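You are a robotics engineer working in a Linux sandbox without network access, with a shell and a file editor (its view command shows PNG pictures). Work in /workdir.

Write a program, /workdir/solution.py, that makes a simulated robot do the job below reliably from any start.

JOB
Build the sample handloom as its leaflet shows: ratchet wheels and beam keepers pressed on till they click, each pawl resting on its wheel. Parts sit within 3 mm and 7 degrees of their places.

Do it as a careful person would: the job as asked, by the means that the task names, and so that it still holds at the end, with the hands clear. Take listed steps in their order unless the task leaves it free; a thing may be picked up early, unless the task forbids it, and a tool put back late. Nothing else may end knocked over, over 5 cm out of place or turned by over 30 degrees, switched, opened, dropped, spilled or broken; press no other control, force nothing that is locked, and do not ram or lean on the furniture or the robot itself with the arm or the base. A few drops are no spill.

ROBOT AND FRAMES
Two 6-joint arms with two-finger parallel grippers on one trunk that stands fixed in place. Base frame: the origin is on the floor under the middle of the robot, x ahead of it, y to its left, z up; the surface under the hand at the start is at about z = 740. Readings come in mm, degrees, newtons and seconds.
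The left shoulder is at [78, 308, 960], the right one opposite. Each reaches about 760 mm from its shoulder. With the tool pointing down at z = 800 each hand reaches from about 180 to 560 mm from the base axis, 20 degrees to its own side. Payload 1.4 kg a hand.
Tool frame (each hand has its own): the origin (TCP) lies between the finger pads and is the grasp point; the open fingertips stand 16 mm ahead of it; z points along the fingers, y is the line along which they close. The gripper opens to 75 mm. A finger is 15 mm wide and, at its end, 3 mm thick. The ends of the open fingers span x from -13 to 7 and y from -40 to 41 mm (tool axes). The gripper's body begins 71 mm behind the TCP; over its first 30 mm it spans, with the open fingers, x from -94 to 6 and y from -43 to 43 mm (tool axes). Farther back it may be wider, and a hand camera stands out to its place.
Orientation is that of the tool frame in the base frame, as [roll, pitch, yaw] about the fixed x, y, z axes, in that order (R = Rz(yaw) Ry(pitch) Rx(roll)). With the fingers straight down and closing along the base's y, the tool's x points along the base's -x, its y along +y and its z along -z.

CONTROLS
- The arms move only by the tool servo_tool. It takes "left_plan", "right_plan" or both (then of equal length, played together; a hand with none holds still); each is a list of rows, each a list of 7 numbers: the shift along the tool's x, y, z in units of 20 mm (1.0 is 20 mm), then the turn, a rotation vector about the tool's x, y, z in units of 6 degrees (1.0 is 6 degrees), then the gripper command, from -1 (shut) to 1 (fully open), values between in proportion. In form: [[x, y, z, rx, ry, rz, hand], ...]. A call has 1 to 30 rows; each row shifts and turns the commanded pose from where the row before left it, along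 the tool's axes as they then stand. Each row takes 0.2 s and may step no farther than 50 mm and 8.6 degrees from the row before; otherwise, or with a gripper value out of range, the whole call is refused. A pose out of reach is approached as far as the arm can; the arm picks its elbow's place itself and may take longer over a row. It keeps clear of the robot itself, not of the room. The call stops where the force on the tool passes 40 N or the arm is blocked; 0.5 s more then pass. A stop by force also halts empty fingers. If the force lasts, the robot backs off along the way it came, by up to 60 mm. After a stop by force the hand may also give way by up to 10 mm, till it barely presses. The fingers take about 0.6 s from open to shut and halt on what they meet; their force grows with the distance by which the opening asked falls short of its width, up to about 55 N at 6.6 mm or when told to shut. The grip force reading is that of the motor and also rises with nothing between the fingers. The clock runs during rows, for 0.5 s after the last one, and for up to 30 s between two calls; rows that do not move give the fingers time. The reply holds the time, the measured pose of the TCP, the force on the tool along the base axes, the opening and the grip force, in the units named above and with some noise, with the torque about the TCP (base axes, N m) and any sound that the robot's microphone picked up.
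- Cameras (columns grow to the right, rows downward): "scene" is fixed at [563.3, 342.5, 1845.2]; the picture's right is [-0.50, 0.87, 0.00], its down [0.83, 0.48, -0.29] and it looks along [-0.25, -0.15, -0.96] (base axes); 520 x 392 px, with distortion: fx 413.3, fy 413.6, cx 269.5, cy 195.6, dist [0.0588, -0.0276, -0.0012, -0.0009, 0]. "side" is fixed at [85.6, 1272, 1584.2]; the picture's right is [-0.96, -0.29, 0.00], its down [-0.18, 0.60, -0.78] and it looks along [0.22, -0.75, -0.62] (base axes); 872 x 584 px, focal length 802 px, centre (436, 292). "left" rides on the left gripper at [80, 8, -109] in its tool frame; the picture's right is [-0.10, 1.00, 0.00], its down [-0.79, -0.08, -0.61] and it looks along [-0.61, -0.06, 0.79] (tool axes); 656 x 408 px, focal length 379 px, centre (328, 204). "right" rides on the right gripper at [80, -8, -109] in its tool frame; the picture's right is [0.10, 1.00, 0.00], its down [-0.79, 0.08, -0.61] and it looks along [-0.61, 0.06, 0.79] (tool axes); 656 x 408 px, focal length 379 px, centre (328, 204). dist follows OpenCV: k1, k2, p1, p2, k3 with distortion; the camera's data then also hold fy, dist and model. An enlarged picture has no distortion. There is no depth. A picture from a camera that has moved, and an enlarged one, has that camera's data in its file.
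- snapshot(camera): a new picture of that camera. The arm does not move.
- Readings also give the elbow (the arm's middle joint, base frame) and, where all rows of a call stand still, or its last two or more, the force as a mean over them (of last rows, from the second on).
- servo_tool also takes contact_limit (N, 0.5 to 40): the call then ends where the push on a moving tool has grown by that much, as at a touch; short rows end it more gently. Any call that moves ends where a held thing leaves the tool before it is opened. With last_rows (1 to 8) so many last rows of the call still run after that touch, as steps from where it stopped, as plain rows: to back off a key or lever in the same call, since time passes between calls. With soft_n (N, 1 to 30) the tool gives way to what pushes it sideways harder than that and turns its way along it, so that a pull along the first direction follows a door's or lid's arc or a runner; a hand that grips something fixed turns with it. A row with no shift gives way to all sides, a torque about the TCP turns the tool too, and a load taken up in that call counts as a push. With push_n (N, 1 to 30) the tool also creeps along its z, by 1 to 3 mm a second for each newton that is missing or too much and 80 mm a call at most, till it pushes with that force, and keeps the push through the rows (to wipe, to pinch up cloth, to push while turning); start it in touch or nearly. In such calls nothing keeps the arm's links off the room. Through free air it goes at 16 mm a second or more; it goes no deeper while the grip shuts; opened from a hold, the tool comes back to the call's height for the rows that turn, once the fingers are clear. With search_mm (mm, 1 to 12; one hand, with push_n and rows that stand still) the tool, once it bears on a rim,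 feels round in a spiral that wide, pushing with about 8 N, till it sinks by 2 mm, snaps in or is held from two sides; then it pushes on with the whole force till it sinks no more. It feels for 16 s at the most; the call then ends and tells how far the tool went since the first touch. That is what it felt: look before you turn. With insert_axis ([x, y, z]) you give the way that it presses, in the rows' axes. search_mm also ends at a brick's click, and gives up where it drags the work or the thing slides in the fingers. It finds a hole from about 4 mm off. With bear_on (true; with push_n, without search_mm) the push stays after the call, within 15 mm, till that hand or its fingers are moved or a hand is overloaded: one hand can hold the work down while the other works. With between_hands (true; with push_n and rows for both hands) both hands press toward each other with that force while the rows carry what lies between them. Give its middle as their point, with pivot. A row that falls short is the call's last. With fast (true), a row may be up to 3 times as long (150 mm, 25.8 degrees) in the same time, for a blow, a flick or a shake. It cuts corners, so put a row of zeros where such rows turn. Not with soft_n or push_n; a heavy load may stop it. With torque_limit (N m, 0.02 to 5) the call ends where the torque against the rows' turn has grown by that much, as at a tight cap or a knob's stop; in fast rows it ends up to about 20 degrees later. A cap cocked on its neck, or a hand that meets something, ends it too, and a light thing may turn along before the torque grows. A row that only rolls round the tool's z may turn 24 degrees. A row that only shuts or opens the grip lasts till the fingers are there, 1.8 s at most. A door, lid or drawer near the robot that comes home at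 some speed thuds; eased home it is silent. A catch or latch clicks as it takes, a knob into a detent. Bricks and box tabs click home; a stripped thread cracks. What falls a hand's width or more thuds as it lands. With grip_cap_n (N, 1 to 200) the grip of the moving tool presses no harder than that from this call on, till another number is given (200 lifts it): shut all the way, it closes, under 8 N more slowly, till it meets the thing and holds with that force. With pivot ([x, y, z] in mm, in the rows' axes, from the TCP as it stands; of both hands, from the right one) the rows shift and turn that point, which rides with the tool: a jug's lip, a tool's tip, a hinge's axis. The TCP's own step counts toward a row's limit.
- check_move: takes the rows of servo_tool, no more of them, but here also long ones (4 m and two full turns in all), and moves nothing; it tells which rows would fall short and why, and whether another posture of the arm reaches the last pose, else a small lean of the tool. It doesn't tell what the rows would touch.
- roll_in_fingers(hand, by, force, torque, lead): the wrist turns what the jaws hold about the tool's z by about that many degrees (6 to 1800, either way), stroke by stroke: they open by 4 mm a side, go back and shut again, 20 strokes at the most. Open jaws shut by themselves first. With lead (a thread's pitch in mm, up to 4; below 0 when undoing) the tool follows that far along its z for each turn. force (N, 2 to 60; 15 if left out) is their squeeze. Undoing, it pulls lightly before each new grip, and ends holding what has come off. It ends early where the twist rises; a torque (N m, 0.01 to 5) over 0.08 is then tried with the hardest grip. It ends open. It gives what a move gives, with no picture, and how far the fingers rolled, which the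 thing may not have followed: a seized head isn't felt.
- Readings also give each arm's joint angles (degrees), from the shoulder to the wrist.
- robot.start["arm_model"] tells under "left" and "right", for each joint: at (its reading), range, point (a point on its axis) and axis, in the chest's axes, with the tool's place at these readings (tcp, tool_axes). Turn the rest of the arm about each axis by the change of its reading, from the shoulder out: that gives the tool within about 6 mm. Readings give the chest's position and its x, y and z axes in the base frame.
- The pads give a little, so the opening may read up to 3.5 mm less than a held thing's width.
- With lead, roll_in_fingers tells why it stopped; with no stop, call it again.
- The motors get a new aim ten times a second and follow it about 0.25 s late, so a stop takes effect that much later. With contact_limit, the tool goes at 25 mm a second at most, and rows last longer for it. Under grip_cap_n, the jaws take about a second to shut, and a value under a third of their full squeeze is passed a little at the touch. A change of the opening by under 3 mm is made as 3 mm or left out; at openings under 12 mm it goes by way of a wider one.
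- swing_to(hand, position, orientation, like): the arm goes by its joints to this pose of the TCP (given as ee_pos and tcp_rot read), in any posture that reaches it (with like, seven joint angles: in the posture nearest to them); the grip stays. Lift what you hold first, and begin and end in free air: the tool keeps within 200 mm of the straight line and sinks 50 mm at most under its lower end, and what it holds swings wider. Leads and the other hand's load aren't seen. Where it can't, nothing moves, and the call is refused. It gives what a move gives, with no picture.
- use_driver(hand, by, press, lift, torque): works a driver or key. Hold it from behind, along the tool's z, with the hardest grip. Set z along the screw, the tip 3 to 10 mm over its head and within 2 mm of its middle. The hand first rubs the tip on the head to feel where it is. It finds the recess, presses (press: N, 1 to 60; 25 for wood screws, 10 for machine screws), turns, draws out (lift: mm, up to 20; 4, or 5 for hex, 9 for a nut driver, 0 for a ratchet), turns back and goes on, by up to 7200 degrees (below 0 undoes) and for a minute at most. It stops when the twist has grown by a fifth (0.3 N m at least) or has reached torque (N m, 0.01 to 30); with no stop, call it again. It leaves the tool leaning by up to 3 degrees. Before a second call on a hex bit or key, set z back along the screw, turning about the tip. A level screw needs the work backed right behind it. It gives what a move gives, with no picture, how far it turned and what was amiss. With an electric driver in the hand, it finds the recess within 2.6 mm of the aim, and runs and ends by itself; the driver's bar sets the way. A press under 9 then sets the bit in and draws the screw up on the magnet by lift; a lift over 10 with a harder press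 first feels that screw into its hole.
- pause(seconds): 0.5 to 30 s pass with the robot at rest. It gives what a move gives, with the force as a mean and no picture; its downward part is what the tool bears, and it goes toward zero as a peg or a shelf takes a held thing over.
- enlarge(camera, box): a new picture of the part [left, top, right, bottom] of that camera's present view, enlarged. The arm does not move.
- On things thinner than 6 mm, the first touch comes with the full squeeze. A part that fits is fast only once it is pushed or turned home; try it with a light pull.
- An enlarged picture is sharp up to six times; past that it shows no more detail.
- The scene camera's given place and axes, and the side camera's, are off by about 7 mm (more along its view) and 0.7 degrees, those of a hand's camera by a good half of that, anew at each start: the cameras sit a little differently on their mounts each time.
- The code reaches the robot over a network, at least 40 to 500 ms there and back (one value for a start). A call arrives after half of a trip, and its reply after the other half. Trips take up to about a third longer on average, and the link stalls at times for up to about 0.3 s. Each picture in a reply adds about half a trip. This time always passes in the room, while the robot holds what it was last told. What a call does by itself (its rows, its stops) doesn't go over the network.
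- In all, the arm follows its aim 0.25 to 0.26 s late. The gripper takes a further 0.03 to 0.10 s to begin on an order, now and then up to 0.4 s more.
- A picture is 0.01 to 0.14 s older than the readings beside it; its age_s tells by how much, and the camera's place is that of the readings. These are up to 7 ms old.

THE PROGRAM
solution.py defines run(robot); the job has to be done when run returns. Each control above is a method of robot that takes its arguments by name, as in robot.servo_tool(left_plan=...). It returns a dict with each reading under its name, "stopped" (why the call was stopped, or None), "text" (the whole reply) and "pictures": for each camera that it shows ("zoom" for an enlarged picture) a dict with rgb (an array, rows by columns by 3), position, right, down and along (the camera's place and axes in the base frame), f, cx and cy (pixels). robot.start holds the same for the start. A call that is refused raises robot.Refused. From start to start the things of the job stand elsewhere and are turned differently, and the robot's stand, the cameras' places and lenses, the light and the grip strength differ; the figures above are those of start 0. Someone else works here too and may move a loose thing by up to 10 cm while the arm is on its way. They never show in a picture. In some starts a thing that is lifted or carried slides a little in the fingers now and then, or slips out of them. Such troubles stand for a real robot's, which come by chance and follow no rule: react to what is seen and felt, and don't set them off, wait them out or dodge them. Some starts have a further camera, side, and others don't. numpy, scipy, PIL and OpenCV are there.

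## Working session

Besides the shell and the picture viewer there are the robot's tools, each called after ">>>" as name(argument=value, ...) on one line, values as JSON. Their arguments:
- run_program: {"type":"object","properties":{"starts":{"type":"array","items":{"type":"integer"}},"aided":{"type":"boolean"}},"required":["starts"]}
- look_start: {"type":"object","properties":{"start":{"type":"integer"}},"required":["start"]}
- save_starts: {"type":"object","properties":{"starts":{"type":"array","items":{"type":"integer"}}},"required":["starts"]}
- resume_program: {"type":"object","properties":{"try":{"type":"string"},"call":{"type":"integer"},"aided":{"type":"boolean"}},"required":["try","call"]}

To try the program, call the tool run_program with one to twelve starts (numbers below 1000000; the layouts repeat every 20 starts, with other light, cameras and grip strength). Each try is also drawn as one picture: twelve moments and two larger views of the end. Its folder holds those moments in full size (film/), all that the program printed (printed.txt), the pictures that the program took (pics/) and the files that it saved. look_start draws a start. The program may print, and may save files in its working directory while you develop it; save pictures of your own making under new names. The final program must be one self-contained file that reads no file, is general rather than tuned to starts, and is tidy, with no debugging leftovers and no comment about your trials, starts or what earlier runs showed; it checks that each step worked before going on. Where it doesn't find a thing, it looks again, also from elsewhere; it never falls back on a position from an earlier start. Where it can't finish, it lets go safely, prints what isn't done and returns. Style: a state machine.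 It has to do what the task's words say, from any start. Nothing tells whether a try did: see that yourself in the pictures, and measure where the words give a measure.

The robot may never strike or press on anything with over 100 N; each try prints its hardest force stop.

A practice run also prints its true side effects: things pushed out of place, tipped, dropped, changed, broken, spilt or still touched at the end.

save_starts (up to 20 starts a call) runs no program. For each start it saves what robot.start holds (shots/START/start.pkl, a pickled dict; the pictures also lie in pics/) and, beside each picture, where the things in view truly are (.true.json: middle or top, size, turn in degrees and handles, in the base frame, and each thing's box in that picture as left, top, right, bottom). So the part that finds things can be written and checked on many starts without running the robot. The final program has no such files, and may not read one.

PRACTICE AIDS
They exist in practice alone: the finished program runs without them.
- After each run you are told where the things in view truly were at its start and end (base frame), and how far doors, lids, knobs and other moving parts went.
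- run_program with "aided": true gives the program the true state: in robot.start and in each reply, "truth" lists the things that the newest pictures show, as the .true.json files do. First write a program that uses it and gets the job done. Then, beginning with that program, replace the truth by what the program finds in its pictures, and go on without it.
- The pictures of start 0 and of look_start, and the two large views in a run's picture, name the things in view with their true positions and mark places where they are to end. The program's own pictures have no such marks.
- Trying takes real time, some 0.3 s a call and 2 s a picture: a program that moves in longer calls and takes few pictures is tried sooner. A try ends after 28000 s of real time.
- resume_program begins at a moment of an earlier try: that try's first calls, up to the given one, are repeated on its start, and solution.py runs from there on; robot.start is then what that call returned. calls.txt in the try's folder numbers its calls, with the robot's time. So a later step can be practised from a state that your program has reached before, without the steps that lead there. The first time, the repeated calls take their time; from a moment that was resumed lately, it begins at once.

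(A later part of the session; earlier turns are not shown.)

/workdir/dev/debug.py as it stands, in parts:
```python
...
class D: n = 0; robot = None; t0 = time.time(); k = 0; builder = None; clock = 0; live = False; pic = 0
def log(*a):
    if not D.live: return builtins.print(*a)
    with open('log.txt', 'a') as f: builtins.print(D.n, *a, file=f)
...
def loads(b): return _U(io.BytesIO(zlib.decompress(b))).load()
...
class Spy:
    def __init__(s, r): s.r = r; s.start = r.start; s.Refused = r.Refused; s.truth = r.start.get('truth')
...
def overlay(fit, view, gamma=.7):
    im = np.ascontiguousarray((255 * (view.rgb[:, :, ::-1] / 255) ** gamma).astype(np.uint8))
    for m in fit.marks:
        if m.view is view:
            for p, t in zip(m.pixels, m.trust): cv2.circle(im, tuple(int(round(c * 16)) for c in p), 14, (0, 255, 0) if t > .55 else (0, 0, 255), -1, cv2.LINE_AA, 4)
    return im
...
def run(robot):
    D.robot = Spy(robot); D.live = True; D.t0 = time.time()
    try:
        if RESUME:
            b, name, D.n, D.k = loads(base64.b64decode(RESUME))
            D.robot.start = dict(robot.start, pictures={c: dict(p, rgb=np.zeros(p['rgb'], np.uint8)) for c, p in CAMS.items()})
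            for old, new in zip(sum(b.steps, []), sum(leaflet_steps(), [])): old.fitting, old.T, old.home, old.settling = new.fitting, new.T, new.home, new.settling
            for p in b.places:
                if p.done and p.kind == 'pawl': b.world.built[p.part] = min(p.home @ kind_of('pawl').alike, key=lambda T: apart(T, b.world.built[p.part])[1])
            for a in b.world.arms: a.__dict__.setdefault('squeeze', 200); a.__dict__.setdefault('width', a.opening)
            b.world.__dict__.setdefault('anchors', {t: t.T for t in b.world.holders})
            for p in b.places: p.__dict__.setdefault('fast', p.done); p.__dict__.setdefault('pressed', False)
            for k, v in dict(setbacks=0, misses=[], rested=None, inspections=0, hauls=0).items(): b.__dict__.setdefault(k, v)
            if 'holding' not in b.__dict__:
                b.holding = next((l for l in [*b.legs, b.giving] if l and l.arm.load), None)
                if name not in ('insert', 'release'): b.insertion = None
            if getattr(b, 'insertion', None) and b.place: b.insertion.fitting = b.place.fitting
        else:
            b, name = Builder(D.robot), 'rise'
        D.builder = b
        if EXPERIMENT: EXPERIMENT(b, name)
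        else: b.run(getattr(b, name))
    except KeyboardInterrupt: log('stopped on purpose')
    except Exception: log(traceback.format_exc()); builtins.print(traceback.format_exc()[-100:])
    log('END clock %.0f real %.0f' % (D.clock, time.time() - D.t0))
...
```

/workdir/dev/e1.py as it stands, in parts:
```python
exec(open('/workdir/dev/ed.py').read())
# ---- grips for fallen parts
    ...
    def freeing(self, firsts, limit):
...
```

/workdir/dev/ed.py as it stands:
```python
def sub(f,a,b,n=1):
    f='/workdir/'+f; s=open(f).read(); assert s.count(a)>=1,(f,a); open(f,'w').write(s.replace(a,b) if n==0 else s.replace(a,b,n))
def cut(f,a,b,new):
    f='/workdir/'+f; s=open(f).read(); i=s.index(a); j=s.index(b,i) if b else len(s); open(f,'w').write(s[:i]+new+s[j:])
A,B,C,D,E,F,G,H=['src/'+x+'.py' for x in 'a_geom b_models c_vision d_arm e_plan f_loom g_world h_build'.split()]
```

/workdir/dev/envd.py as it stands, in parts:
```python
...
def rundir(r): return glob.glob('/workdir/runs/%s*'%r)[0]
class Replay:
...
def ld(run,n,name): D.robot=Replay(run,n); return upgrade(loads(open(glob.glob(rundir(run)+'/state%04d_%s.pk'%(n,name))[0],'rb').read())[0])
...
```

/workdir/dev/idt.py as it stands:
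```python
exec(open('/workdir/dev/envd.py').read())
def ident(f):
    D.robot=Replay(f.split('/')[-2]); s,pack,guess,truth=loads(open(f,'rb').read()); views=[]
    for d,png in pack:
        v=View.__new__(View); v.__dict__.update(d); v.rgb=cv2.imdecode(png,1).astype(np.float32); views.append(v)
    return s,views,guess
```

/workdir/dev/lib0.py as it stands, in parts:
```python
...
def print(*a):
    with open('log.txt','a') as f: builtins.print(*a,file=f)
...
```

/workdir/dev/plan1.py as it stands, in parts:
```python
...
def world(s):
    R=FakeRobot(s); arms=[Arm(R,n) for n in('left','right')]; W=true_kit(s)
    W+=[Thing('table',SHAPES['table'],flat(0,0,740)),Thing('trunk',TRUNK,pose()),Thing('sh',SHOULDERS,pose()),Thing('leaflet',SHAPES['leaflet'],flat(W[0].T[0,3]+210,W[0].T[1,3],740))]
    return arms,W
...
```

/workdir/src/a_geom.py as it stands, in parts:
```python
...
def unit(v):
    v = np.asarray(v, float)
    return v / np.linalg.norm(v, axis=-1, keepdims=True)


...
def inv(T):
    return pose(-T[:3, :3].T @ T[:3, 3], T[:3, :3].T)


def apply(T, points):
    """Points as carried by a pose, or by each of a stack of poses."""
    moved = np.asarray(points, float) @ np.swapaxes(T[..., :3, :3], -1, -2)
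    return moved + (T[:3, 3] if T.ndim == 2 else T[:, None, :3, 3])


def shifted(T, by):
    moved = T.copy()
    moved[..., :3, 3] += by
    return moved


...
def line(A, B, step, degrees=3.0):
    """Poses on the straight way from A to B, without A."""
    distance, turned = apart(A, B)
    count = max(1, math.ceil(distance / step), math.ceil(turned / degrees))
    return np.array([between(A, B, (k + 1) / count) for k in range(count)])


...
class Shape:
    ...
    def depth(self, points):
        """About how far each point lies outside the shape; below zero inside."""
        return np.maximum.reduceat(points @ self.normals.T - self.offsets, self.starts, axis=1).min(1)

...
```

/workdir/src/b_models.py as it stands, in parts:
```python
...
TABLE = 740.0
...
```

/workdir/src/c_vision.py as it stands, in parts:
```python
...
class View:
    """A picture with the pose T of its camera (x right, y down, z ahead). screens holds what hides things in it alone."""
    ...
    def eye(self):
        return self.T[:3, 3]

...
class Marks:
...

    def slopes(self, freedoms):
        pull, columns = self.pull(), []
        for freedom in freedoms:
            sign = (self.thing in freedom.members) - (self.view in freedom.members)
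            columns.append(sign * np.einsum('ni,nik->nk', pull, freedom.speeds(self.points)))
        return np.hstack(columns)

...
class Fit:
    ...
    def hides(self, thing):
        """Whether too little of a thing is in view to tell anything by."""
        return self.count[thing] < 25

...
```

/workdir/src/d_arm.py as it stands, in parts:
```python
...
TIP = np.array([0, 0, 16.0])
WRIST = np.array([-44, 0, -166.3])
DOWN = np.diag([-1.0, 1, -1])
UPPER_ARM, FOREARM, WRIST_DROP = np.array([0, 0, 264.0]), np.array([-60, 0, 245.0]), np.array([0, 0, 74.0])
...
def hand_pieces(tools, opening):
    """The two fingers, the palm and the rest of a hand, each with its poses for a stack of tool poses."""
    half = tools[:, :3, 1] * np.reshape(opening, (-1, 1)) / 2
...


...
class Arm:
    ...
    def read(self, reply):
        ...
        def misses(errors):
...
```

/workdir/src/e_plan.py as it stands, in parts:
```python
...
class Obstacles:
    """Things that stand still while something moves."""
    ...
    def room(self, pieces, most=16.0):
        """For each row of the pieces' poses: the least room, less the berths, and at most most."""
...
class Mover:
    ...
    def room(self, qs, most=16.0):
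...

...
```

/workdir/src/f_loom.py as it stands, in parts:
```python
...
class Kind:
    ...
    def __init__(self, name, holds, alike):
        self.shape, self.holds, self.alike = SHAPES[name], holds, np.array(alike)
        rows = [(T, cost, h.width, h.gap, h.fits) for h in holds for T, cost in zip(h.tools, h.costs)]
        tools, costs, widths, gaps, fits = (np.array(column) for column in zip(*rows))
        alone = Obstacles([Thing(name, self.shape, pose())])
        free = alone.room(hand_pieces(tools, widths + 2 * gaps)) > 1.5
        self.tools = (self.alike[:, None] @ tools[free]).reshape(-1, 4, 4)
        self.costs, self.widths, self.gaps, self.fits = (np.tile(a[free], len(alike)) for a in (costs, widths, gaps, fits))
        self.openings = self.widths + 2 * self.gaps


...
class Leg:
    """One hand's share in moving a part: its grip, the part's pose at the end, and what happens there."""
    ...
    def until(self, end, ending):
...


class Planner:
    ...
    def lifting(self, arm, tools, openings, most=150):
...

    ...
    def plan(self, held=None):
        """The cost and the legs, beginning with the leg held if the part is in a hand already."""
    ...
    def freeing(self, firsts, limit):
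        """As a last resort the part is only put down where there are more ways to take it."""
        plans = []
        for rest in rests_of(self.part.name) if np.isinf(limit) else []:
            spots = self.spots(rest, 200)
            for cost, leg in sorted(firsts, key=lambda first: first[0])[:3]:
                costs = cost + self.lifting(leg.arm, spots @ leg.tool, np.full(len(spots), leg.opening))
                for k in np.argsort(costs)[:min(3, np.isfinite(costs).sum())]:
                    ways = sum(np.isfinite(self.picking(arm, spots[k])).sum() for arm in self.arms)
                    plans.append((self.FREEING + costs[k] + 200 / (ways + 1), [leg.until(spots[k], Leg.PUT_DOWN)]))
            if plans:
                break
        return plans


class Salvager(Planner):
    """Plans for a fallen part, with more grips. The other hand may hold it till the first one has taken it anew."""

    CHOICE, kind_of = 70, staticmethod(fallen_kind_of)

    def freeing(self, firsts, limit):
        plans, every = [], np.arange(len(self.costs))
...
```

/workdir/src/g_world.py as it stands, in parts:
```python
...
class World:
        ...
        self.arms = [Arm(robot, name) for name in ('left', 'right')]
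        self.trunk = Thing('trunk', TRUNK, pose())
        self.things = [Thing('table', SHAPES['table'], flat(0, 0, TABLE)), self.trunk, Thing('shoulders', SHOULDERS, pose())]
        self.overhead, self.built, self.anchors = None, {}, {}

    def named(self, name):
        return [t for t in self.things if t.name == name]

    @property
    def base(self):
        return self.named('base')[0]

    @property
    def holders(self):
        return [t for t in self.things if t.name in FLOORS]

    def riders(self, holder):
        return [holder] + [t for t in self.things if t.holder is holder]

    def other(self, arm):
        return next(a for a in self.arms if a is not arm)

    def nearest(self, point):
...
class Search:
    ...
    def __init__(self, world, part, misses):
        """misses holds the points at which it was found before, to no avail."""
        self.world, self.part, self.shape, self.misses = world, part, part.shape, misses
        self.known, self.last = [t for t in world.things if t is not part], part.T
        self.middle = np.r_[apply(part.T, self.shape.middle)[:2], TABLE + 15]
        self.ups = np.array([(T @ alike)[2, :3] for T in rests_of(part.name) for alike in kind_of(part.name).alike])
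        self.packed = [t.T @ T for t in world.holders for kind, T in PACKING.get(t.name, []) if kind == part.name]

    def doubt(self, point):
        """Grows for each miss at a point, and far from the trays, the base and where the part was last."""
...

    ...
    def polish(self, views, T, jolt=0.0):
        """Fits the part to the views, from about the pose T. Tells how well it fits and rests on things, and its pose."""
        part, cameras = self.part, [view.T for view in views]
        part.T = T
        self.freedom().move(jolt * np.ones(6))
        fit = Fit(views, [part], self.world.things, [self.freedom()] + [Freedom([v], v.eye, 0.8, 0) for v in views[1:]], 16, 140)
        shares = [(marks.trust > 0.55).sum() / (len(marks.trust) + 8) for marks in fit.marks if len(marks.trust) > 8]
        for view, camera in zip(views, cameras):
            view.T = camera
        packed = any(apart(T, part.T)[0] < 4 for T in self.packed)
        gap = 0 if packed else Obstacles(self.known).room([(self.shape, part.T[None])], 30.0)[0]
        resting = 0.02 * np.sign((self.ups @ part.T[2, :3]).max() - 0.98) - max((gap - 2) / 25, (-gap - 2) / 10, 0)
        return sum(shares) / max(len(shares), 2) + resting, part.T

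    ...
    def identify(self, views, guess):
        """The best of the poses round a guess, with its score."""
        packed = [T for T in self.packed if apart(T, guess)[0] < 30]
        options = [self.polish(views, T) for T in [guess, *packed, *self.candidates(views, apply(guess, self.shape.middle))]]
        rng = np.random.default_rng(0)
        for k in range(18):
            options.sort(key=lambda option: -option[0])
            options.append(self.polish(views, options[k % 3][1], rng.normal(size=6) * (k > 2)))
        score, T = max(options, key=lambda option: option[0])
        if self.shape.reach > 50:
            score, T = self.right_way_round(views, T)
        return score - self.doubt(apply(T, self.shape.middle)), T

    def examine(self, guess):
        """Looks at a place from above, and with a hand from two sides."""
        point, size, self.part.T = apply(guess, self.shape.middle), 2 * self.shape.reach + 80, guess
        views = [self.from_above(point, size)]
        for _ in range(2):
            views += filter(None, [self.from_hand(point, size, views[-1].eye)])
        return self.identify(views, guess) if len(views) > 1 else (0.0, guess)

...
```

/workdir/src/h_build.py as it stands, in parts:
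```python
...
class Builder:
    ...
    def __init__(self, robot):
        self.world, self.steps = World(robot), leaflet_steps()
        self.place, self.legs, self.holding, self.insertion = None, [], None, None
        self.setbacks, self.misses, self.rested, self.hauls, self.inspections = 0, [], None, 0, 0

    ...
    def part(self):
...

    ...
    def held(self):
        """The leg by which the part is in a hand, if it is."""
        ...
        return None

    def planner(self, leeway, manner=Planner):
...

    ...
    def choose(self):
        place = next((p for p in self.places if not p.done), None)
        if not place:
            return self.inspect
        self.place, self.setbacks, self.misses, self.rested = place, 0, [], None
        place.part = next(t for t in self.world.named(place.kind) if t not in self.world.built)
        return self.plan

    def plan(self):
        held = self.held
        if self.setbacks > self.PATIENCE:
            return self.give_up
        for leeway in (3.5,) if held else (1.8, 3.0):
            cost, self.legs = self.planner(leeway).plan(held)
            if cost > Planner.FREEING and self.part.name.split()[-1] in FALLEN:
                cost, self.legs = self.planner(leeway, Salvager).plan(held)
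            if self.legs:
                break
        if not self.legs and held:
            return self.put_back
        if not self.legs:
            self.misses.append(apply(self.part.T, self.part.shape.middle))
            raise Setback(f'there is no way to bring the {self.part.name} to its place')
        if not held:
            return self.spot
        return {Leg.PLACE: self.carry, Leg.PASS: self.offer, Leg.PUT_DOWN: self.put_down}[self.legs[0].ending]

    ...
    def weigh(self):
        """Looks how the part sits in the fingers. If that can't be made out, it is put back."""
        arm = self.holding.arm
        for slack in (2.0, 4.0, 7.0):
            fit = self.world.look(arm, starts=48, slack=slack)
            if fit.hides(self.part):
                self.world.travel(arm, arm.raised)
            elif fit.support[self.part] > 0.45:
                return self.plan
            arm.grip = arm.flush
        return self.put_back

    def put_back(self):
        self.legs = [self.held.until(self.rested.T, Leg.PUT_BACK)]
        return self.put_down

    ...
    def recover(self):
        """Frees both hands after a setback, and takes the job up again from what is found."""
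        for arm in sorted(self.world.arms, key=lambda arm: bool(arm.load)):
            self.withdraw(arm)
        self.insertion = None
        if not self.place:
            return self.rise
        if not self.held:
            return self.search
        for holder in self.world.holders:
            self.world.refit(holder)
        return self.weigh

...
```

```bash
cd /workdir; cat dev/mv.py | head -20; grep -E "SETBACK|EXAMINE|PLAN|STOPPED|ATTEMPT|== (put_down|offer|grasp)" runs/053_start133/log.txt | sed -E "s/array|'|\(|\)//g; s/ +/ /g" | cut -c1-130 | head -24; echo; sed -n '/^435 == grasp/,/^450 /p' runs/053_start126/log.txt | cut -c1-230; echo;  grep -E "SETBACK|EXAMINE|PLAN|STOPPED|ATTEMPT|== (put_down|offer|grasp)" runs/053_start137/log.txt | sed -E "s/array|'|\(|\)//g; s/ +/ /g" | cut -c1-130 | awk '$1>150 && $1<780' | grep -v "^[0-9]* PLAN.*place\]" | head -60
```

```text
# mv.py COLS WIDTH start:glob ... (files of the last run given in env R) -> v/a.png
import sys,glob,cv2,numpy as np,os
R=os.environ.get('R'); cols,w=int(sys.argv[1]),int(sys.argv[2]); ims=[]
for a in sys.argv[3:]:
    s,g=a.split(':'); g='f*_%s.jpg'%g if g.isdigit() else 'z_id%04d.jpg'%int(g[1:]) if g[0]=='i' else g
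    f=sorted(glob.glob('/workdir/runs/%s_start%s/%s'%(R,s,g)))[-1]; im=cv2.imread(f)
    if im.shape[1]==656: im=im[::-1,::-1]
    im=cv2.resize(im,(w,w*im.shape[0]//im.shape[1]),interpolation=cv2.INTER_AREA); cv2.putText(im,a,(3,16),0,.6,(0,255,255),2); ims.append(im)
H=max(i.shape[0] for i in ims); ims=[np.pad(i,((0,H-i.shape[0]),(0,0),(0,0))) for i in ims]
while len(ims)%cols: ims.append(np.zeros_like(ims[0]))
cv2.imwrite('/workdir/v/a.png',np.vstack([np.hstack(ims[i:i+cols]) for i in range(0,len(ims),cols)]))
34 PLAN plain side 7.6 [left, put down]
34 PLAN pinned side 3.5 [left, place]
34 PLAN post 7.0 [left, put down]
34 PLAN post 1.0 [left, place]
34 PLAN rail 0.1 [left, place]
34 PLAN rail 1.9 [left, place]
34 PLAN cloth beam 7.8 [right, pass, left, place]
34 PLAN warp beam 8.3 [right, pass, left, place]
34 PLAN wheel inf []
34 PLAN wheel 8.8 [right, pass, left, place]
34 PLAN keeper 8.7 [right, put down]
34 PLAN keeper 8.2 [right, put down]
34 PLAN keeper 1.3 [right, place]
34 PLAN keeper 8.0 [right, put down]
34 PLAN pawl inf []
34 PLAN pawl 9.1 [right, pass, left, place]
34 PLAN heddle 0.3 [left, place]
34 PLAN shuttle 5.4 [right, place]
34 PLAN plain side 0.5 [left, place]
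34 PLAN pinned side 0.4 [left, place]
34 PLAN post 0.9 [left, place]
34 PLAN post 7.9 [left, put down]
34 PLAN rail 0.1 [left, place]
34 PLAN rail 2.8 [left, place]

435 == grasp rail clock 695 real 667
443 == weigh rail clock 706 real 674
444    fit 88  sc 0 cam [-0. -0. -0.] 0.0 | rail 0.00/0 [-0. -0. -0.] 0.0 0.1s
446    fit 89  sc 126 cam [-0.5  0.   0.2] 0.1 | fittings tray 0.92/153 [ 0.8 -0.2  0. ] 0.0 | base 0.40/84 [-0.3 -0.2  0. ] 0.0 | frame tray 0.67/3  | plain side 0.73/160  | post 0.96/94  | rail 0.74/31  | rail 0.00/0 [-0.4  0.1 
448    fit 90  sc 125 cam [-0.  -0.1  0. ] 0.1 | fittings tray 0.93/150 [ 0. -0.  0.] 0.0 | base 0.43/84 [0.1 0.  0. ] 0.0 | frame tray 0.50/2  | plain side 0.75/159  | post 0.97/94  | rail 0.79/28  | rail 0.00/0 [-0.1 -0.  -0.1] 
449 == put_back rail clock 712 real 682
449 == put_down rail clock 712 real 682
450    SETBACK out of reach

202 ATTEMPT pinned side True
216 == grasp post clock 326 real 428
227 SETBACK INJECTED post [214.5 514.5 814.2] up [0. 0. 1.]
230 SETBACK injected
248 EXAMINE -0.59, from, [210.7, 515.5, 839.2], to, [150.7, 481.4, 913.2], up, [0.15, -0.83, -0.54]
256 EXAMINE 0.89, from, [242.7, 515.5, 765.5], to, [240.2, 514.1, 781.8], up, [0.19, 0.94, -0.27]
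256 PLAN post 68.0 [left, put down]
262 == grasp post clock 416 real 565
270 PLAN post 64.6 [left, put down]
270 == offer post clock 425 real 574
280 == grasp post clock 446 real 589
291 == offer post clock 458 real 596
295 SETBACK out of reach
305 == offer post clock 476 real 612
308 SETBACK out of reach
318 == offer post clock 488 real 624
323 SETBACK the post is not where it was
331 == offer post clock 503 real 642
336 == grasp post clock 509 real 649
401 ATTEMPT post True
414 == grasp post clock 606 real 721
424 SETBACK INJECTED post [459.3 483.7 789.7] up [-0. 0. 1.]
427 SETBACK injected
445 EXAMINE 0.88, from, [460.7, 484.7, 749.1], to, [457.9, 484.9, 784.4], up, [0.01, 0.94, -0.33]
445 PLAN post inf []
451 == grasp post clock 669 real 822
463 PLAN post 91.1 [left, put down]
463 == offer post clock 681 real 836
472 == grasp post clock 702 real 856
483 == offer post clock 714 real 865
489 SETBACK the post is not where it was
497 == offer post clock 737 real 892
504 == grasp post clock 744 real 898
593 ATTEMPT post True
606 == grasp rail clock 867 real 981
619 SETBACK INJECTED rail [370. 124.2 849.7] up [-0. -0. 1.]
622 SETBACK injected
640 EXAMINE 0.30, from, [389.7, 126.4, 767. ], to, [383.2, 124.1, 760.1], up, [-0.06, 0.96, 0.26]
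648 EXAMINE 0.44, from, [364.2, 79. , 767. ], to, [382.4, 123.6, 759. ], up, [0.08, -0.94, 0.32]
656 EXAMINE 0.37, from, [392.6, 84.6, 740. ], to, [372.9, 133.6, 797.4], up, [-0.16, 0.99, -0.01]
681 EXAMINE 0.49, from, [374.5, 458.8, 745.5], to, [359.7, 463.6, 746.3], up, [0.01, -0.06, 1.0]
689 EXAMINE 0.57, from, [306.7, 475.6, 745.5], to, [297. , 465.3, 755.9], up, [-0.01, 0.37, 0.93]
697 EXAMINE 0.30, from, [315.3, 515.4, 750.5], to, [316.7, 464.2, 739.7], up, [0.0, 0.03, 1.0]
705 EXAMINE 0.35, from, [337.2, 512. , 750.5], to, [334.4, 505.9, 750.6], up, [0.0, 1.0, 0.04]
749 EXAMINE 0.50, from, [284.2, 50.2, 745.5], to, [323.3, 13.9, 747.7], up, [0.0, 1.0, 0.07]
757 EXAMINE 0.05, from, [366.7, 374.8, 767. ], to, [368.1, 368.4, 758.8], up, [-0.01, 1.0, -0.03]
765 EXAMINE 0.27, from, [375.1, 464. , 750.5], to, [377.5, 452.2, 734.3], up, [0.01, 0.29, 0.96]
773 EXAMINE 0.38, from, [344.9, 726.9, 748.3], to, [347.3, 726.7, 757.2], up, [-0.0, -0.23, 0.97]
779 == grasp rail clock 1360 real 1513
```

```bash
cd /workdir; ls runs/053_start126/ | grep -E "f00(8[5-9]|90)"; ls runs/053_start130/z_id06*.jpg runs/053_start133/z_id01*.jpg | tr '\n' ' '; R=053 python3 dev/mv.py 1 1400 130:i701 133:i190 137:i656 133:i209; cp v/a.png v/b.png; R=053 python3 dev/mv.py 3 600 126:444 126:446 126:434
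```

```text
f0085_429.jpg
f0086_432.jpg
f0087_435.jpg
f0088_444.jpg
f0089_446.jpg
f0090_448.jpg
runs/053_start130/z_id0637.jpg runs/053_start130/z_id0645.jpg runs/053_start130/z_id0661.jpg runs/053_start130/z_id0677.jpg runs/053_start130/z_id0685.jpg runs/053_start133/z_id0145.jpg runs/053_start133/z_id0154.jpg runs/053_start133/z_id0163.jpg runs/053_start133/z_id0190.jpg runs/053_start133/z_id0199.jpg Traceback (most recent call last):
  File "/workdir/dev/mv.py", line 6, in <module>
    f=sorted(glob.glob('/workdir/runs/%s_start%s/%s'%(R,s,g)))[-1]; im=cv2.imread(f)
      ~~~~~~~~~~~~~~~~~~~~~~~~~~~~~~~~~~~~~~~~~~~~~~~~~~~~~~~~^^^^
IndexError: list index out of range
```

View /workdir/v/b.png

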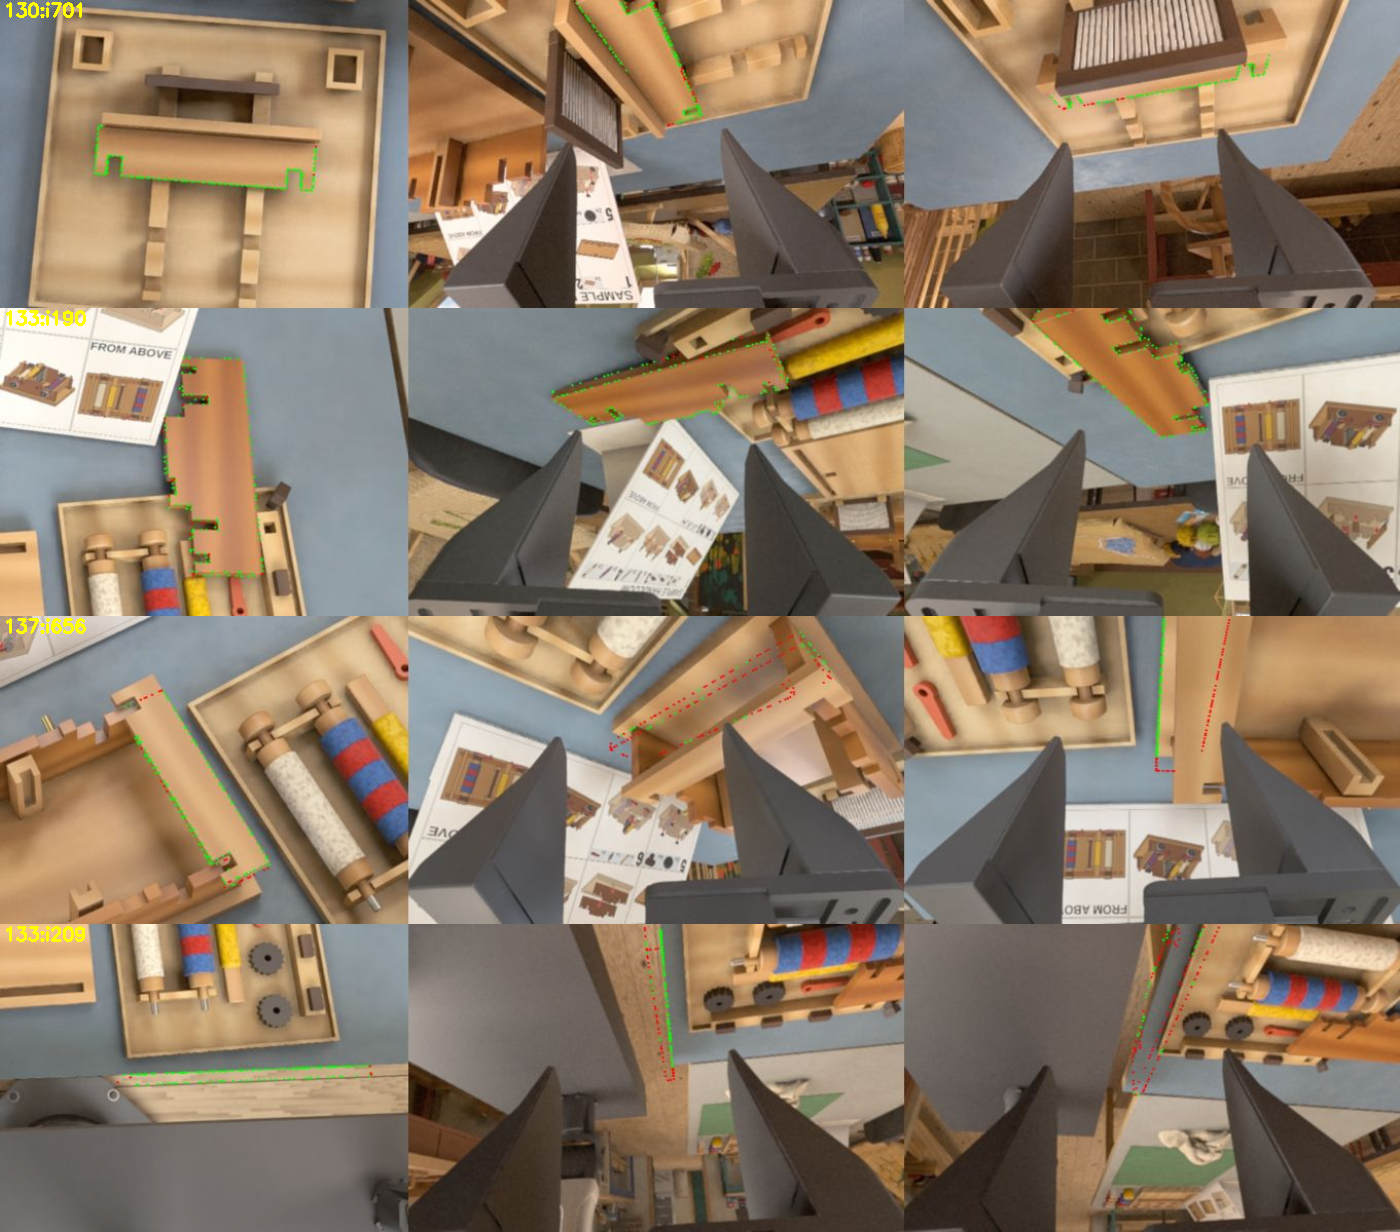

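View /workdir/runs/053_start126/f0089_446.jpg

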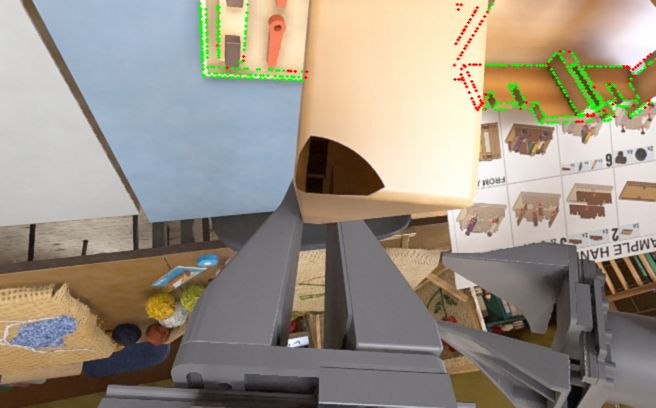

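```bash
cd /workdir; cat > dev/t.py <<'E'
exec(open('/workdir/dev/idt.py').read())
D.quiet=True
s,views,guess=ident('runs/053_start133/ident0190.pk')
sc,T=s.identify(views,guess)
print(sc,s.doubt(apply(T,s.shape.middle)),sorted((round(float(Obstacles([t]).room([(s.shape,T[None])],30.)[0]),1),t.name) for t in s.known)[:4])
b=ld('053_start126',443,'weigh'); a=b.holding.arm
print(inv(a.grip), inv(a.mount)@a.grip, a.opening)
E
python3 dev/t.py; grep -n "def cast" -A32 src/a_geom.py; grep -n "def outline" -B2 -A16 src/a_geom.py
```

```text
0.27560591676734014 0.0 [(-7.9, 'leaflet'), (-1.0, 'table'), (-0.9, 'fittings tray'), (-0.2, 'shuttle')]
[[-0.6  0.   0.8 12.7]
 [ 0.   1.   0.   0. ]
 [-0.8  0.  -0.6 34.3]
 [ 0.   0.   0.   1. ]] [[ -0.1   1.   -0.1  -0.4]
 [  0.    0.1   1.  -37.1]
 [  1.    0.1  -0.  128.2]
 [  0.    0.    0.    1. ]] 9.5
187-        return (np.abs(inside - 8) > 1) & (inside < 15)
188-
189:    def outline(self, eye):
190-        """Edge points and tangents as seen from eye, with the outlines of soft and of round solids."""
191-        marks = [(self.points, self.tangents)]
192-        marks += [along(a, b, self.spacing) for s in self.solids if s.soft for a, b in s.contour(eye)]
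193-        for (a, b), axis, radius in (s.round for s in self.solids if s.round):
194-            out = eye - a - axis * ((eye - a) @ axis)
195-            far = np.linalg.norm(out)
196-            if far > 1.5 * radius:
197-                for side in (-1, 1):
198-                    off = radius / far * (out * radius / far
199-                                          + side * np.cross(axis, out) * math.sqrt(1 - (radius / far) ** 2))
200-                    marks.append(along(a + off, b + off, self.spacing))
201-        return np.vstack([m[0] for m in marks]), np.vstack([m[1] for m in marks])
202-
203-    def hit(self, eye, rays, grow=0.0):
204-        """Where along each ray the shape is first met (inf if never), and on which solid."""
205-        slope = (rays @ self.normals.T).astype(np.float32)
```

```bash
cd /workdir; python3 - <<'E'
exec(open('/workdir/dev/ed.py').read())
sub(D,"WRIST = np.array([-44, 0, -166.3])\n","WRIST, LENS = np.array([-44, 0, -166.3]), np.array([80, 0, -109.0])\n")
sub(F,"""        free = alone.room(hand_pieces(tools, widths + 2 * gaps)) > 1.5
""","""        free = (alone.room(hand_pieces(tools, widths + 2 * gaps)) > 1.5) & (self.shape.depth(apply(tools, [LENS])[:, 0]) > 30)
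""")
sub(F,"""            if plans:
                break
        return plans

""","""            if plans:
                break
        return plans

    def returning(self, held, rest):
        \"\"\"The leg by which a part in a hand is put back at the pose rest, or else wherever that can be done.\"\"\"
        cost = self.lifting(held.arm, (rest @ held.tool)[None], np.array([held.opening]))[0]
        plans = [(cost, [held.until(rest, Leg.PUT_DOWN)]), *self.freeing([(0.0, held)], cost)]
        return held.until(min(plans, key=lambda plan: plan[0])[1][0].end, Leg.PUT_BACK)

""")
sub(H,"""        self.legs = [self.held.until(self.rested.T, Leg.PUT_BACK)]
""","""        self.legs = [self.planner(3.5).returning(self.held, self.rested.T)]
""")
sub(H,"""        if not self.held:
            return self.finish
        _, self.legs = min(self.planner(3.5).freeing([(0, self.held)], np.inf), key=lambda plan: plan[0], default=(0, []))
        return self.put_down if self.legs else self.finish
""","""        return self.put_back if self.held else self.finish
""")
sub(H,"""            arm.grip = arm.flush
        return self.put_back
""","""            arm.grip = arm.flush
        return self.plan if fit.hides(self.part) else self.put_back
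""")
sub(H,"""        if not self.legs:
            self.misses.append(apply(self.part.T, self.part.shape.middle))
""","""        twins = [t for t in self.world.named(self.part.name) if t not in (self.part, *self.world.built)]
        if not self.legs and twins and not self.swapped:
            self.place.part, self.swapped = twins[0], True
            return self.plan
        if not self.legs:
            self.misses.append(apply(self.part.T, self.part.shape.middle))
""")
sub(H,"self.setbacks, self.misses, self.rested, self.hauls, self.inspections = 0, [], None, 0, 0","self.setbacks, self.misses, self.rested, self.swapped = 0, [], None, False\n        self.hauls = self.inspections = 0")
sub(H,"self.place, self.setbacks, self.misses, self.rested = place, 0, [], None","self.place, self.setbacks, self.misses, self.rested, self.swapped = place, 0, [], None, False")
sub(C,"""    def slopes(self, freedoms):""","""    @property
    def agreement(self):
        \"\"\"The share of the points that found an edge. The few across a long thing count as much as those along it.\"\"\"
        found = self.normal[self.trust > 0.55]
        return np.trace(np.linalg.solve(self.normal.T @ self.normal + 4 * np.eye(2), found.T @ found)) / 2

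    def slopes(self, freedoms):""")
sub(G,"shares = [(marks.trust > 0.55).sum() / (len(marks.trust) + 8) for marks in fit.marks if len(marks.trust) > 8]","shares = [marks.agreement for marks in fit.marks if len(marks.trust) > 8]")
sub(G,"""        gap = 0 if packed else Obstacles(self.known).room([(self.shape, part.T[None])], 30.0)[0]
        resting = 0.02 * np.sign((self.ups @ part.T[2, :3]).max() - 0.98) - max((gap - 2) / 25, (-gap - 2) / 10, 0)
""","""        gap, room = (0 if packed else things.room([(self.shape, part.T[None])], 30.0)[0] for things in (self.bearing, self.firm))
        resting = 0.02 * np.sign((self.ups @ part.T[2, :3]).max() - 0.98) - max((gap - 2) / 25, (-room - 2) / 10, 0)
""")
sub(G,"""        self.middle = np.r_[apply(part.T, self.shape.middle)[:2], TABLE + 15]
""","""        self.middle, self.long = np.r_[apply(part.T, self.shape.middle)[:2], TABLE + 15], self.shape.reach > 50
        fixed = [*world.things[:3], *world.holders, *world.built, *world.named(part.name)]
        self.bearing, self.firm = Obstacles(self.known), Obstacles([t for t in self.known if t in fixed or not self.long])
""")
sub(G,"""        \"\"\"misses holds the points at which it was found before, to no avail.\"\"\"""","""        \"\"\"misses holds the points at which it was found before, to no avail. A long part may have pushed others aside.\"\"\"""")
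sub(G,"        if self.shape.reach > 50:\n","        if self.long:\n")
sub(G,"""        \"\"\"Looks at a place from above, and with a hand from two sides.\"\"\"
""","""        \"\"\"Looks at a place from above, and with a hand from two sides. A long part may bridge things, and so lie higher.\"\"\"
        if self.long:
            poses = shifted(guess, np.outer(np.arange(0, 120, 4), unit(self.world.overhead[:3, 3] - guess[:3, 3])))
            guess = poses[np.argmax(self.bearing.room([(self.shape, poses)]) > -2)]
""")
E
sed -i "s/for k, v in dict(setbacks=0, misses=\[\], rested=None, inspections=0, hauls=0)/for k, v in dict(setbacks=0, misses=[], rested=None, inspections=0, hauls=0, swapped=False)/" dev/debug.py
cat > dev/idt.py <<'E'
exec(open('/workdir/dev/envd.py').read())
def ident(f):
    D.robot=Replay(f.split('/')[-2]); s,pack,guess,truth=loads(open(f,'rb').read()); views=[]
    for d,png in pack:
        v=View.__new__(View); v.__dict__.update(d); v.rgb=cv2.imdecode(png,1).astype(np.float32); views.append(v)
    last,mid=s.last,s.middle; s.__init__(s.world,s.part,[]); s.last,s.middle=last,mid
    return s,views,guess
E
grep -n "def shifted" -A6 src/a_geom.py; grep -n "def apply" -A6 src/a_geom.py
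cat > dev/t.py <<'E'
exec(open('/workdir/dev/idt.py').read())
import sys
D.quiet=True
for r,n in eval(sys.argv[1]):
    d=rundir(r); s,views,guess=ident(d+'/ident%04d.pk'%n); t0=time.time()
    old=[l for l in open(d+'/log.txt') if l.startswith('%d '%n) and 'EXAMINE' in l]
    sc,T=s.identify(views,guess)
    print(r,n,s.part.name,'%.2f'%sc,T[:3,3],T[2,:3].round(2).tolist(),'| old',re.sub(r"array|'|\s+|from.*to|[()]",'',old[0].split('EXAMINE')[1]) if old else '',flush=True)
E
(timeout 570 python3 dev/t.py "[('053_start130',n) for n in (685,701,767,1042,751)]+[('053_start133',n) for n in (190,209,450,154)]+[('053_start137',n) for n in (256,445,689,1030)]+[('053_start126',412)]" > v/o1.txt 2>&1 &
timeout 570 python3 dev/t.py "[('052_start111',517),('052_start105',272),('052_start114',419),('052_start110',75),('052_start116',234),('052_start103',491),('052_start101',531),('052_start108',363)]+[('052_start101',n) for n in (1055,1063,1433)]+[('052_start102',n) for n in (746,1023,1031,1073,1081,1437,1537)]" > v/o2.txt 2>&1; wait); cat v/o1.txt v/o2.txt
```

```text
60:def shifted(T, by):
61-    moved = T.copy()
62-    moved[..., :3, 3] += by
63-    return moved
64-
65-
66-def twist(step, pivot):
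54:def apply(T, points):
55-    """Points as carried by a pose, or by each of a stack of poses."""
56-    moved = np.asarray(points, float) @ np.swapaxes(T[..., :3, :3], -1, -2)
57-    return moved + (T[:3, 3] if T.ndim == 2 else T[:, None, :3, 3])
58-
59-
60-def shifted(T, by):
053_start130 685 rail 0.92 [367.6 607.6 767.1] [0.0, -1.0, 0.08] | old 0.77,,[367.6,607.6,767.1],up,[0.0,-1.0,0.08]
053_start130 701 rail 0.88 [367.4 607.6 767.2] [0.0, 1.0, 0.08] | old 0.64,,[367.4,607.6,767.2],up,[0.0,1.0,0.08]
053_start130 767 rail -0.13 [214.7 568.3 734.3] [-0.02, 0.01, 1.0] | old 0.70,,[212.8,569.7,760.2],up,[0.01,-0.32,0.95]
053_start130 1042 rail 0.53 [212.  594.  750.9] [-0.04, -0.09, 1.0] | old 0.72,,[213.6,620.6,753.8],up,[-0.0,-0.07,1.0]
053_start130 751 rail -0.58 [379.4 459.5 729.8] [0.0, 0.2, 0.98] | old 0.58,,[375.2,462.9,748.6],up,[0.01,0.33,0.94]
053_start133 190 plain side 0.86 [ 599.2 -245.   757.8] [-0.09, -1.0, -0.0] | old 0.27,,[599.2,-245.,757.9],up,[-0.09,-1.0,-0.0]
053_start133 209 plain side 0.33 [ 211.2 -145.6  845.9] [0.03, -0.0, -1.0] | old 0.59,,[211.2,-145.3,845.8],up,[-0.03,0.0,-1.0]
053_start133 450 plain side 0.45 [ 203.3 -172.5  747.3] [0.01, -1.0, -0.02] | old 0.64,,[203.2,-176.5,747.6],up,[-0.01,1.0,-0.02]
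053_start133 154 plain side 0.36 [ 211.4 -164.   847. ] [-0.03, 0.02, -1.0] | old 0.58,,[211.4,-163.8,847.5],up,[-0.03,0.03,-1.0]
053_start137 256 post 0.81 [240.2 514.1 781.8] [0.19, 0.94, -0.27] | old 0.89,,[240.2,514.1,781.8],up,[0.19,0.94,-0.27]
053_start137 445 post 0.81 [457.9 484.9 784.5] [0.01, 0.94, -0.33] | old 0.88,,[457.9,484.9,784.4],up,[0.01,0.94,-0.33]
053_start137 689 rail 0.35 [299.1 484.3 798.9] [0.0, 0.32, -0.95] | old 0.57,,[297.,465.3,755.9],up,[-0.01,0.37,0.93]
053_start137 1030 rail 0.42 [342.1 460.3 757.3] [0.01, 0.05, 1.0] | old 0.65,,[341.9,460.3,757.2],up,[0.01,0.05,1.0]
053_start126 412 rail 0.83 [321.5 614.6 768.9] [0.0, 1.0, 0.01] | old 0.82,,[321.5,614.6,769.],up,[0.0,1.0,0.01]
052_start111 517 post 0.81 [352.8 598.6 755.3] [0.08, 0.95, 0.3] | old 0.85,,[353.,598.8,755.],up,[-0.08,-0.95,0.3]
052_start105 272 post 0.81 [316.8 523.5 776.4] [-0.0, 0.97, 0.26] | old 0.89,,[393.6,596.,804.3],up,[-0.0,-0.96,-0.26]
052_start114 419 post 0.54 [288.8 452.2 774.6] [-0.24, 0.92, 0.3] | old 0.57,,[383.2,499.,806.9],up,[-0.24,-0.92,-0.3]
052_start110 75 plain side 0.81 [398.1 691.  779.3] [-0.01, -0.95, -0.32] | old 0.81,,[398.,690.9,779.5],up,[-0.01,-0.95,-0.32]
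052_start116 234 pinned side 0.87 [480.  365.1 744.1] [0.0, 0.88, 0.47] | old 0.87,,[480.2,365.1,743.9],up,[0.0,0.88,0.47]
052_start103 491 rail 0.94 [319.7 583.8 767.2] [0.0, 1.0, 0.1] | old 0.95,,[319.7,583.8,767.2],up,[0.0,1.0,0.1]
052_start101 531 cloth beam 0.81 [359.4 -69.  771. ] [-0.0, 0.0, 1.0] | old 0.81,,[359.3,-68.9,771.2],up,[-0.01,-0.48,0.88]
052_start108 363 rail 0.73 [253.4 184.2 791.5] [-0.01, 0.0, 1.0] | old 0.96,,[253.3,184.2,791.6],up,[-0.01,0.0,1.0]
052_start101 1055 keeper 0.24 [ 407.6 -260.5  778.5] [-0.79, 0.28, 0.55] | old 0.19,,[407.6,-263.3,780.4],up,[-0.68,0.44,0.59]
052_start101 1063 keeper 0.90 [ 524.7 -272.1  762.6] [0.01, -0.01, 1.0] | old 0.90,,[524.8,-272.2,762.4],up,[-0.0,0.01,1.0]
052_start101 1433 heddle 0.75 [429.1 223.5 851.2] [0.0, 0.01, -1.0] | old 0.88,,[429.4,224.,760.7],up,[0.0,0.01,1.0]
052_start102 746 wheel 0.89 [ 448.1 -125.4  753.5] [0.0, -0.0, 1.0] | old 0.90,,[448.1,-125.4,753.5],up,[0.0,-0.0,1.0]
052_start102 1023 keeper 0.26 [ 507.6 -327.6  765.9] [0.0, 0.57, 0.82] | old 0.27,,[505.3,-343.1,743.7],up,[0.99,-0.04,0.15]
052_start102 1031 keeper 0.91 [ 619.1 -327.5  762.4] [0.0, 0.0, 1.0] | old 0.92,,[619.1,-327.6,762.1],up,[0.0,0.0,1.0]
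052_start102 1073 keeper 0.31 [ 621.5 -325.4  760.4] [-0.02, -0.09, 1.0] | old 0.38,,[621.7,-325.1,760.9],up,[0.03,-0.08,1.0]
052_start102 1081 keeper 0.93 [ 584.1 -206.9  753.7] [-0.0, 1.0, 0.01] | old 0.93,,[584.1,-207.,753.6],up,[-0.0,1.0,0.01]
052_start102 1437 heddle 0.71 [420.7 377.  836.1] [-0.0, -0.0, -1.0] | old 0.80,,[430.3,378.1,746.1],up,[0.01,-0.0,1.0]
052_start102 1537 shuttle 0.73 [ 470.  -240.9  754.8] [-0.02, 0.05, -1.0] | old 0.77,,[469.7,-240.9,754.9],up,[0.02,-0.05,-1.0]
```

```bash
cd /workdir; python3 - <<'E'
exec(open('/workdir/dev/ed.py').read())
sub(G,"""            poses = shifted(guess, np.outer(np.arange(0, 120, 4), unit(self.world.overhead[:3, 3] - guess[:3, 3])))
""","""            poses = line(guess, shifted(guess, 120 * unit(self.world.overhead[:3, 3] - guess[:3, 3])), 4.0)
""")
E
grep -n "def line" -A8 src/a_geom.py; sed -n 104,128p src/b_models.py
cat > dev/t2.py <<'E'
exec(open('/workdir/dev/idt.py').read())
import sys
D.quiet=True
rows=[]
for r,n in eval(sys.argv[1]):
    s,views,guess=ident(rundir(r)+'/ident%04d.pk'%n); t0=time.time()
    sc,T=s.identify(views,guess); s.polish(views,T)
    print(r,sc,T[:3,3],[(round(m.agreement,2), len(m.trust)) for m in D.fit.marks], s.bearing.room([(s.shape,T[None])],30.)[0], s.firm.room([(s.shape,T[None])],30.)[0],s.doubt(apply(T,s.shape.middle)))
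    row=np.hstack([cv2.resize(overlay(D.fit, v), (int(340 * v.size[0] / v.size[1]), 340)) for v in views]); rows.append(row)
w=max(r.shape[1] for r in rows)
cv2.imwrite('v/a.png',np.vstack([np.pad(r,((0,0),(0,w-r.shape[1]),(0,0))) for r in rows]))
E
python3 dev/t2.py "[('052_start114',419),('052_start101',1433),('052_start102',1437)]"
```

```text
86:def line(A, B, step, degrees=3.0):
87-    """Poses on the straight way from A to B, without A."""
88-    distance, turned = apart(A, B)
89-    count = max(1, math.ceil(distance / step), math.ceil(turned / degrees))
90-    return np.array([between(A, B, (k + 1) / count) for k in range(count)])
91-
92-
93-def heading(T):
94-    return math.degrees(math.atan2(T[1, 0], T[0, 0]))
                     spacing=6, berth=12),
    'base': base_shape(),
    'frame tray': frame_tray_shape(),
    'fittings tray': fittings_tray_shape(),
    'plain side': side_shape(False),
    'pinned side': side_shape(True),
    'rail': Shape(comb([-103, -92, -78, 78, 92, 103], 5, [0, 18, 0, 18, 0], [44] * 5, WOOD)),
    'post': Shape([box((-12, 12), (-10, 10), (0, 40), WOOD), box((-12, 12), (-10, 2), (40, 110), WOOD)]
                  + mirrored(lambda s: box((s * 5.6, s * 12), (2, 10), (40, 110), WOOD))),
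    'heddle': Shape([box((-61.5, 61.5), (-5, 5), zs, BROWN) for zs in ((0, 12.5), (77.3, 90))]
                    + mirrored(lambda s: box((s * 52, s * 61.5), (-5, 5), (12.5, 77.3), BROWN))
                    + [box((-55, 55), (-1, 1), (5, 85), METAL, seen=False)]),
    'cloth beam': beam_shape([((-60, 60), 17, WHITE)]),
    'warp beam': beam_shape([((24 * k - 60, 24 * k - 36), 20, (BLUE, CRIMSON)[k % 2]) for k in range(5)]),
    'shuttle': Shape([box((-100, 100), (-10.8, 10.8), (-5, 5), WOOD),
                      Solid([(s * x, t * y, u * z) for x, y, z in ((53.5, 10.8, 6.5), (50.5, 13.5, 6.5), (50.5, 10.8, 9.5))
                             for s in (-1, 1) for t in (-1, 1) for u in (-1, 1)], YELLOW, soft=True)]),
    'wheel': wheel_shape(),
    'pawl': pawl_shape(),
    'keeper': keeper_shape(),
}

# The heights at which parts can rest on the things that hold them.
FLOORS = {'base': 0.0, 'frame tray': 5.5, 'fittings tray': 5.5}

052_start114 0.5395708399958734 [288.8 452.2 774.6] [(np.float64(0.76), 141), (np.float64(0.89), 140), (np.float64(0.8), 137)] -4.582504959417559 -4.582504959417559 0.0
052_start101 0.7467350508327253 [429.1 223.5 851.2] [(np.float64(0.76), 137), (np.float64(0.78), 138), (np.float64(0.76), 135)] -0.8684733219023286 -0.8684733219023286 0.0
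052_start102 0.7064930416514502 [420.7 377.  836.1] [(np.float64(0.78), 135), (np.float64(0.54), 142), (np.float64(0.85), 136)] 0.14418488044518085 0.14418488044518085 0.0
```

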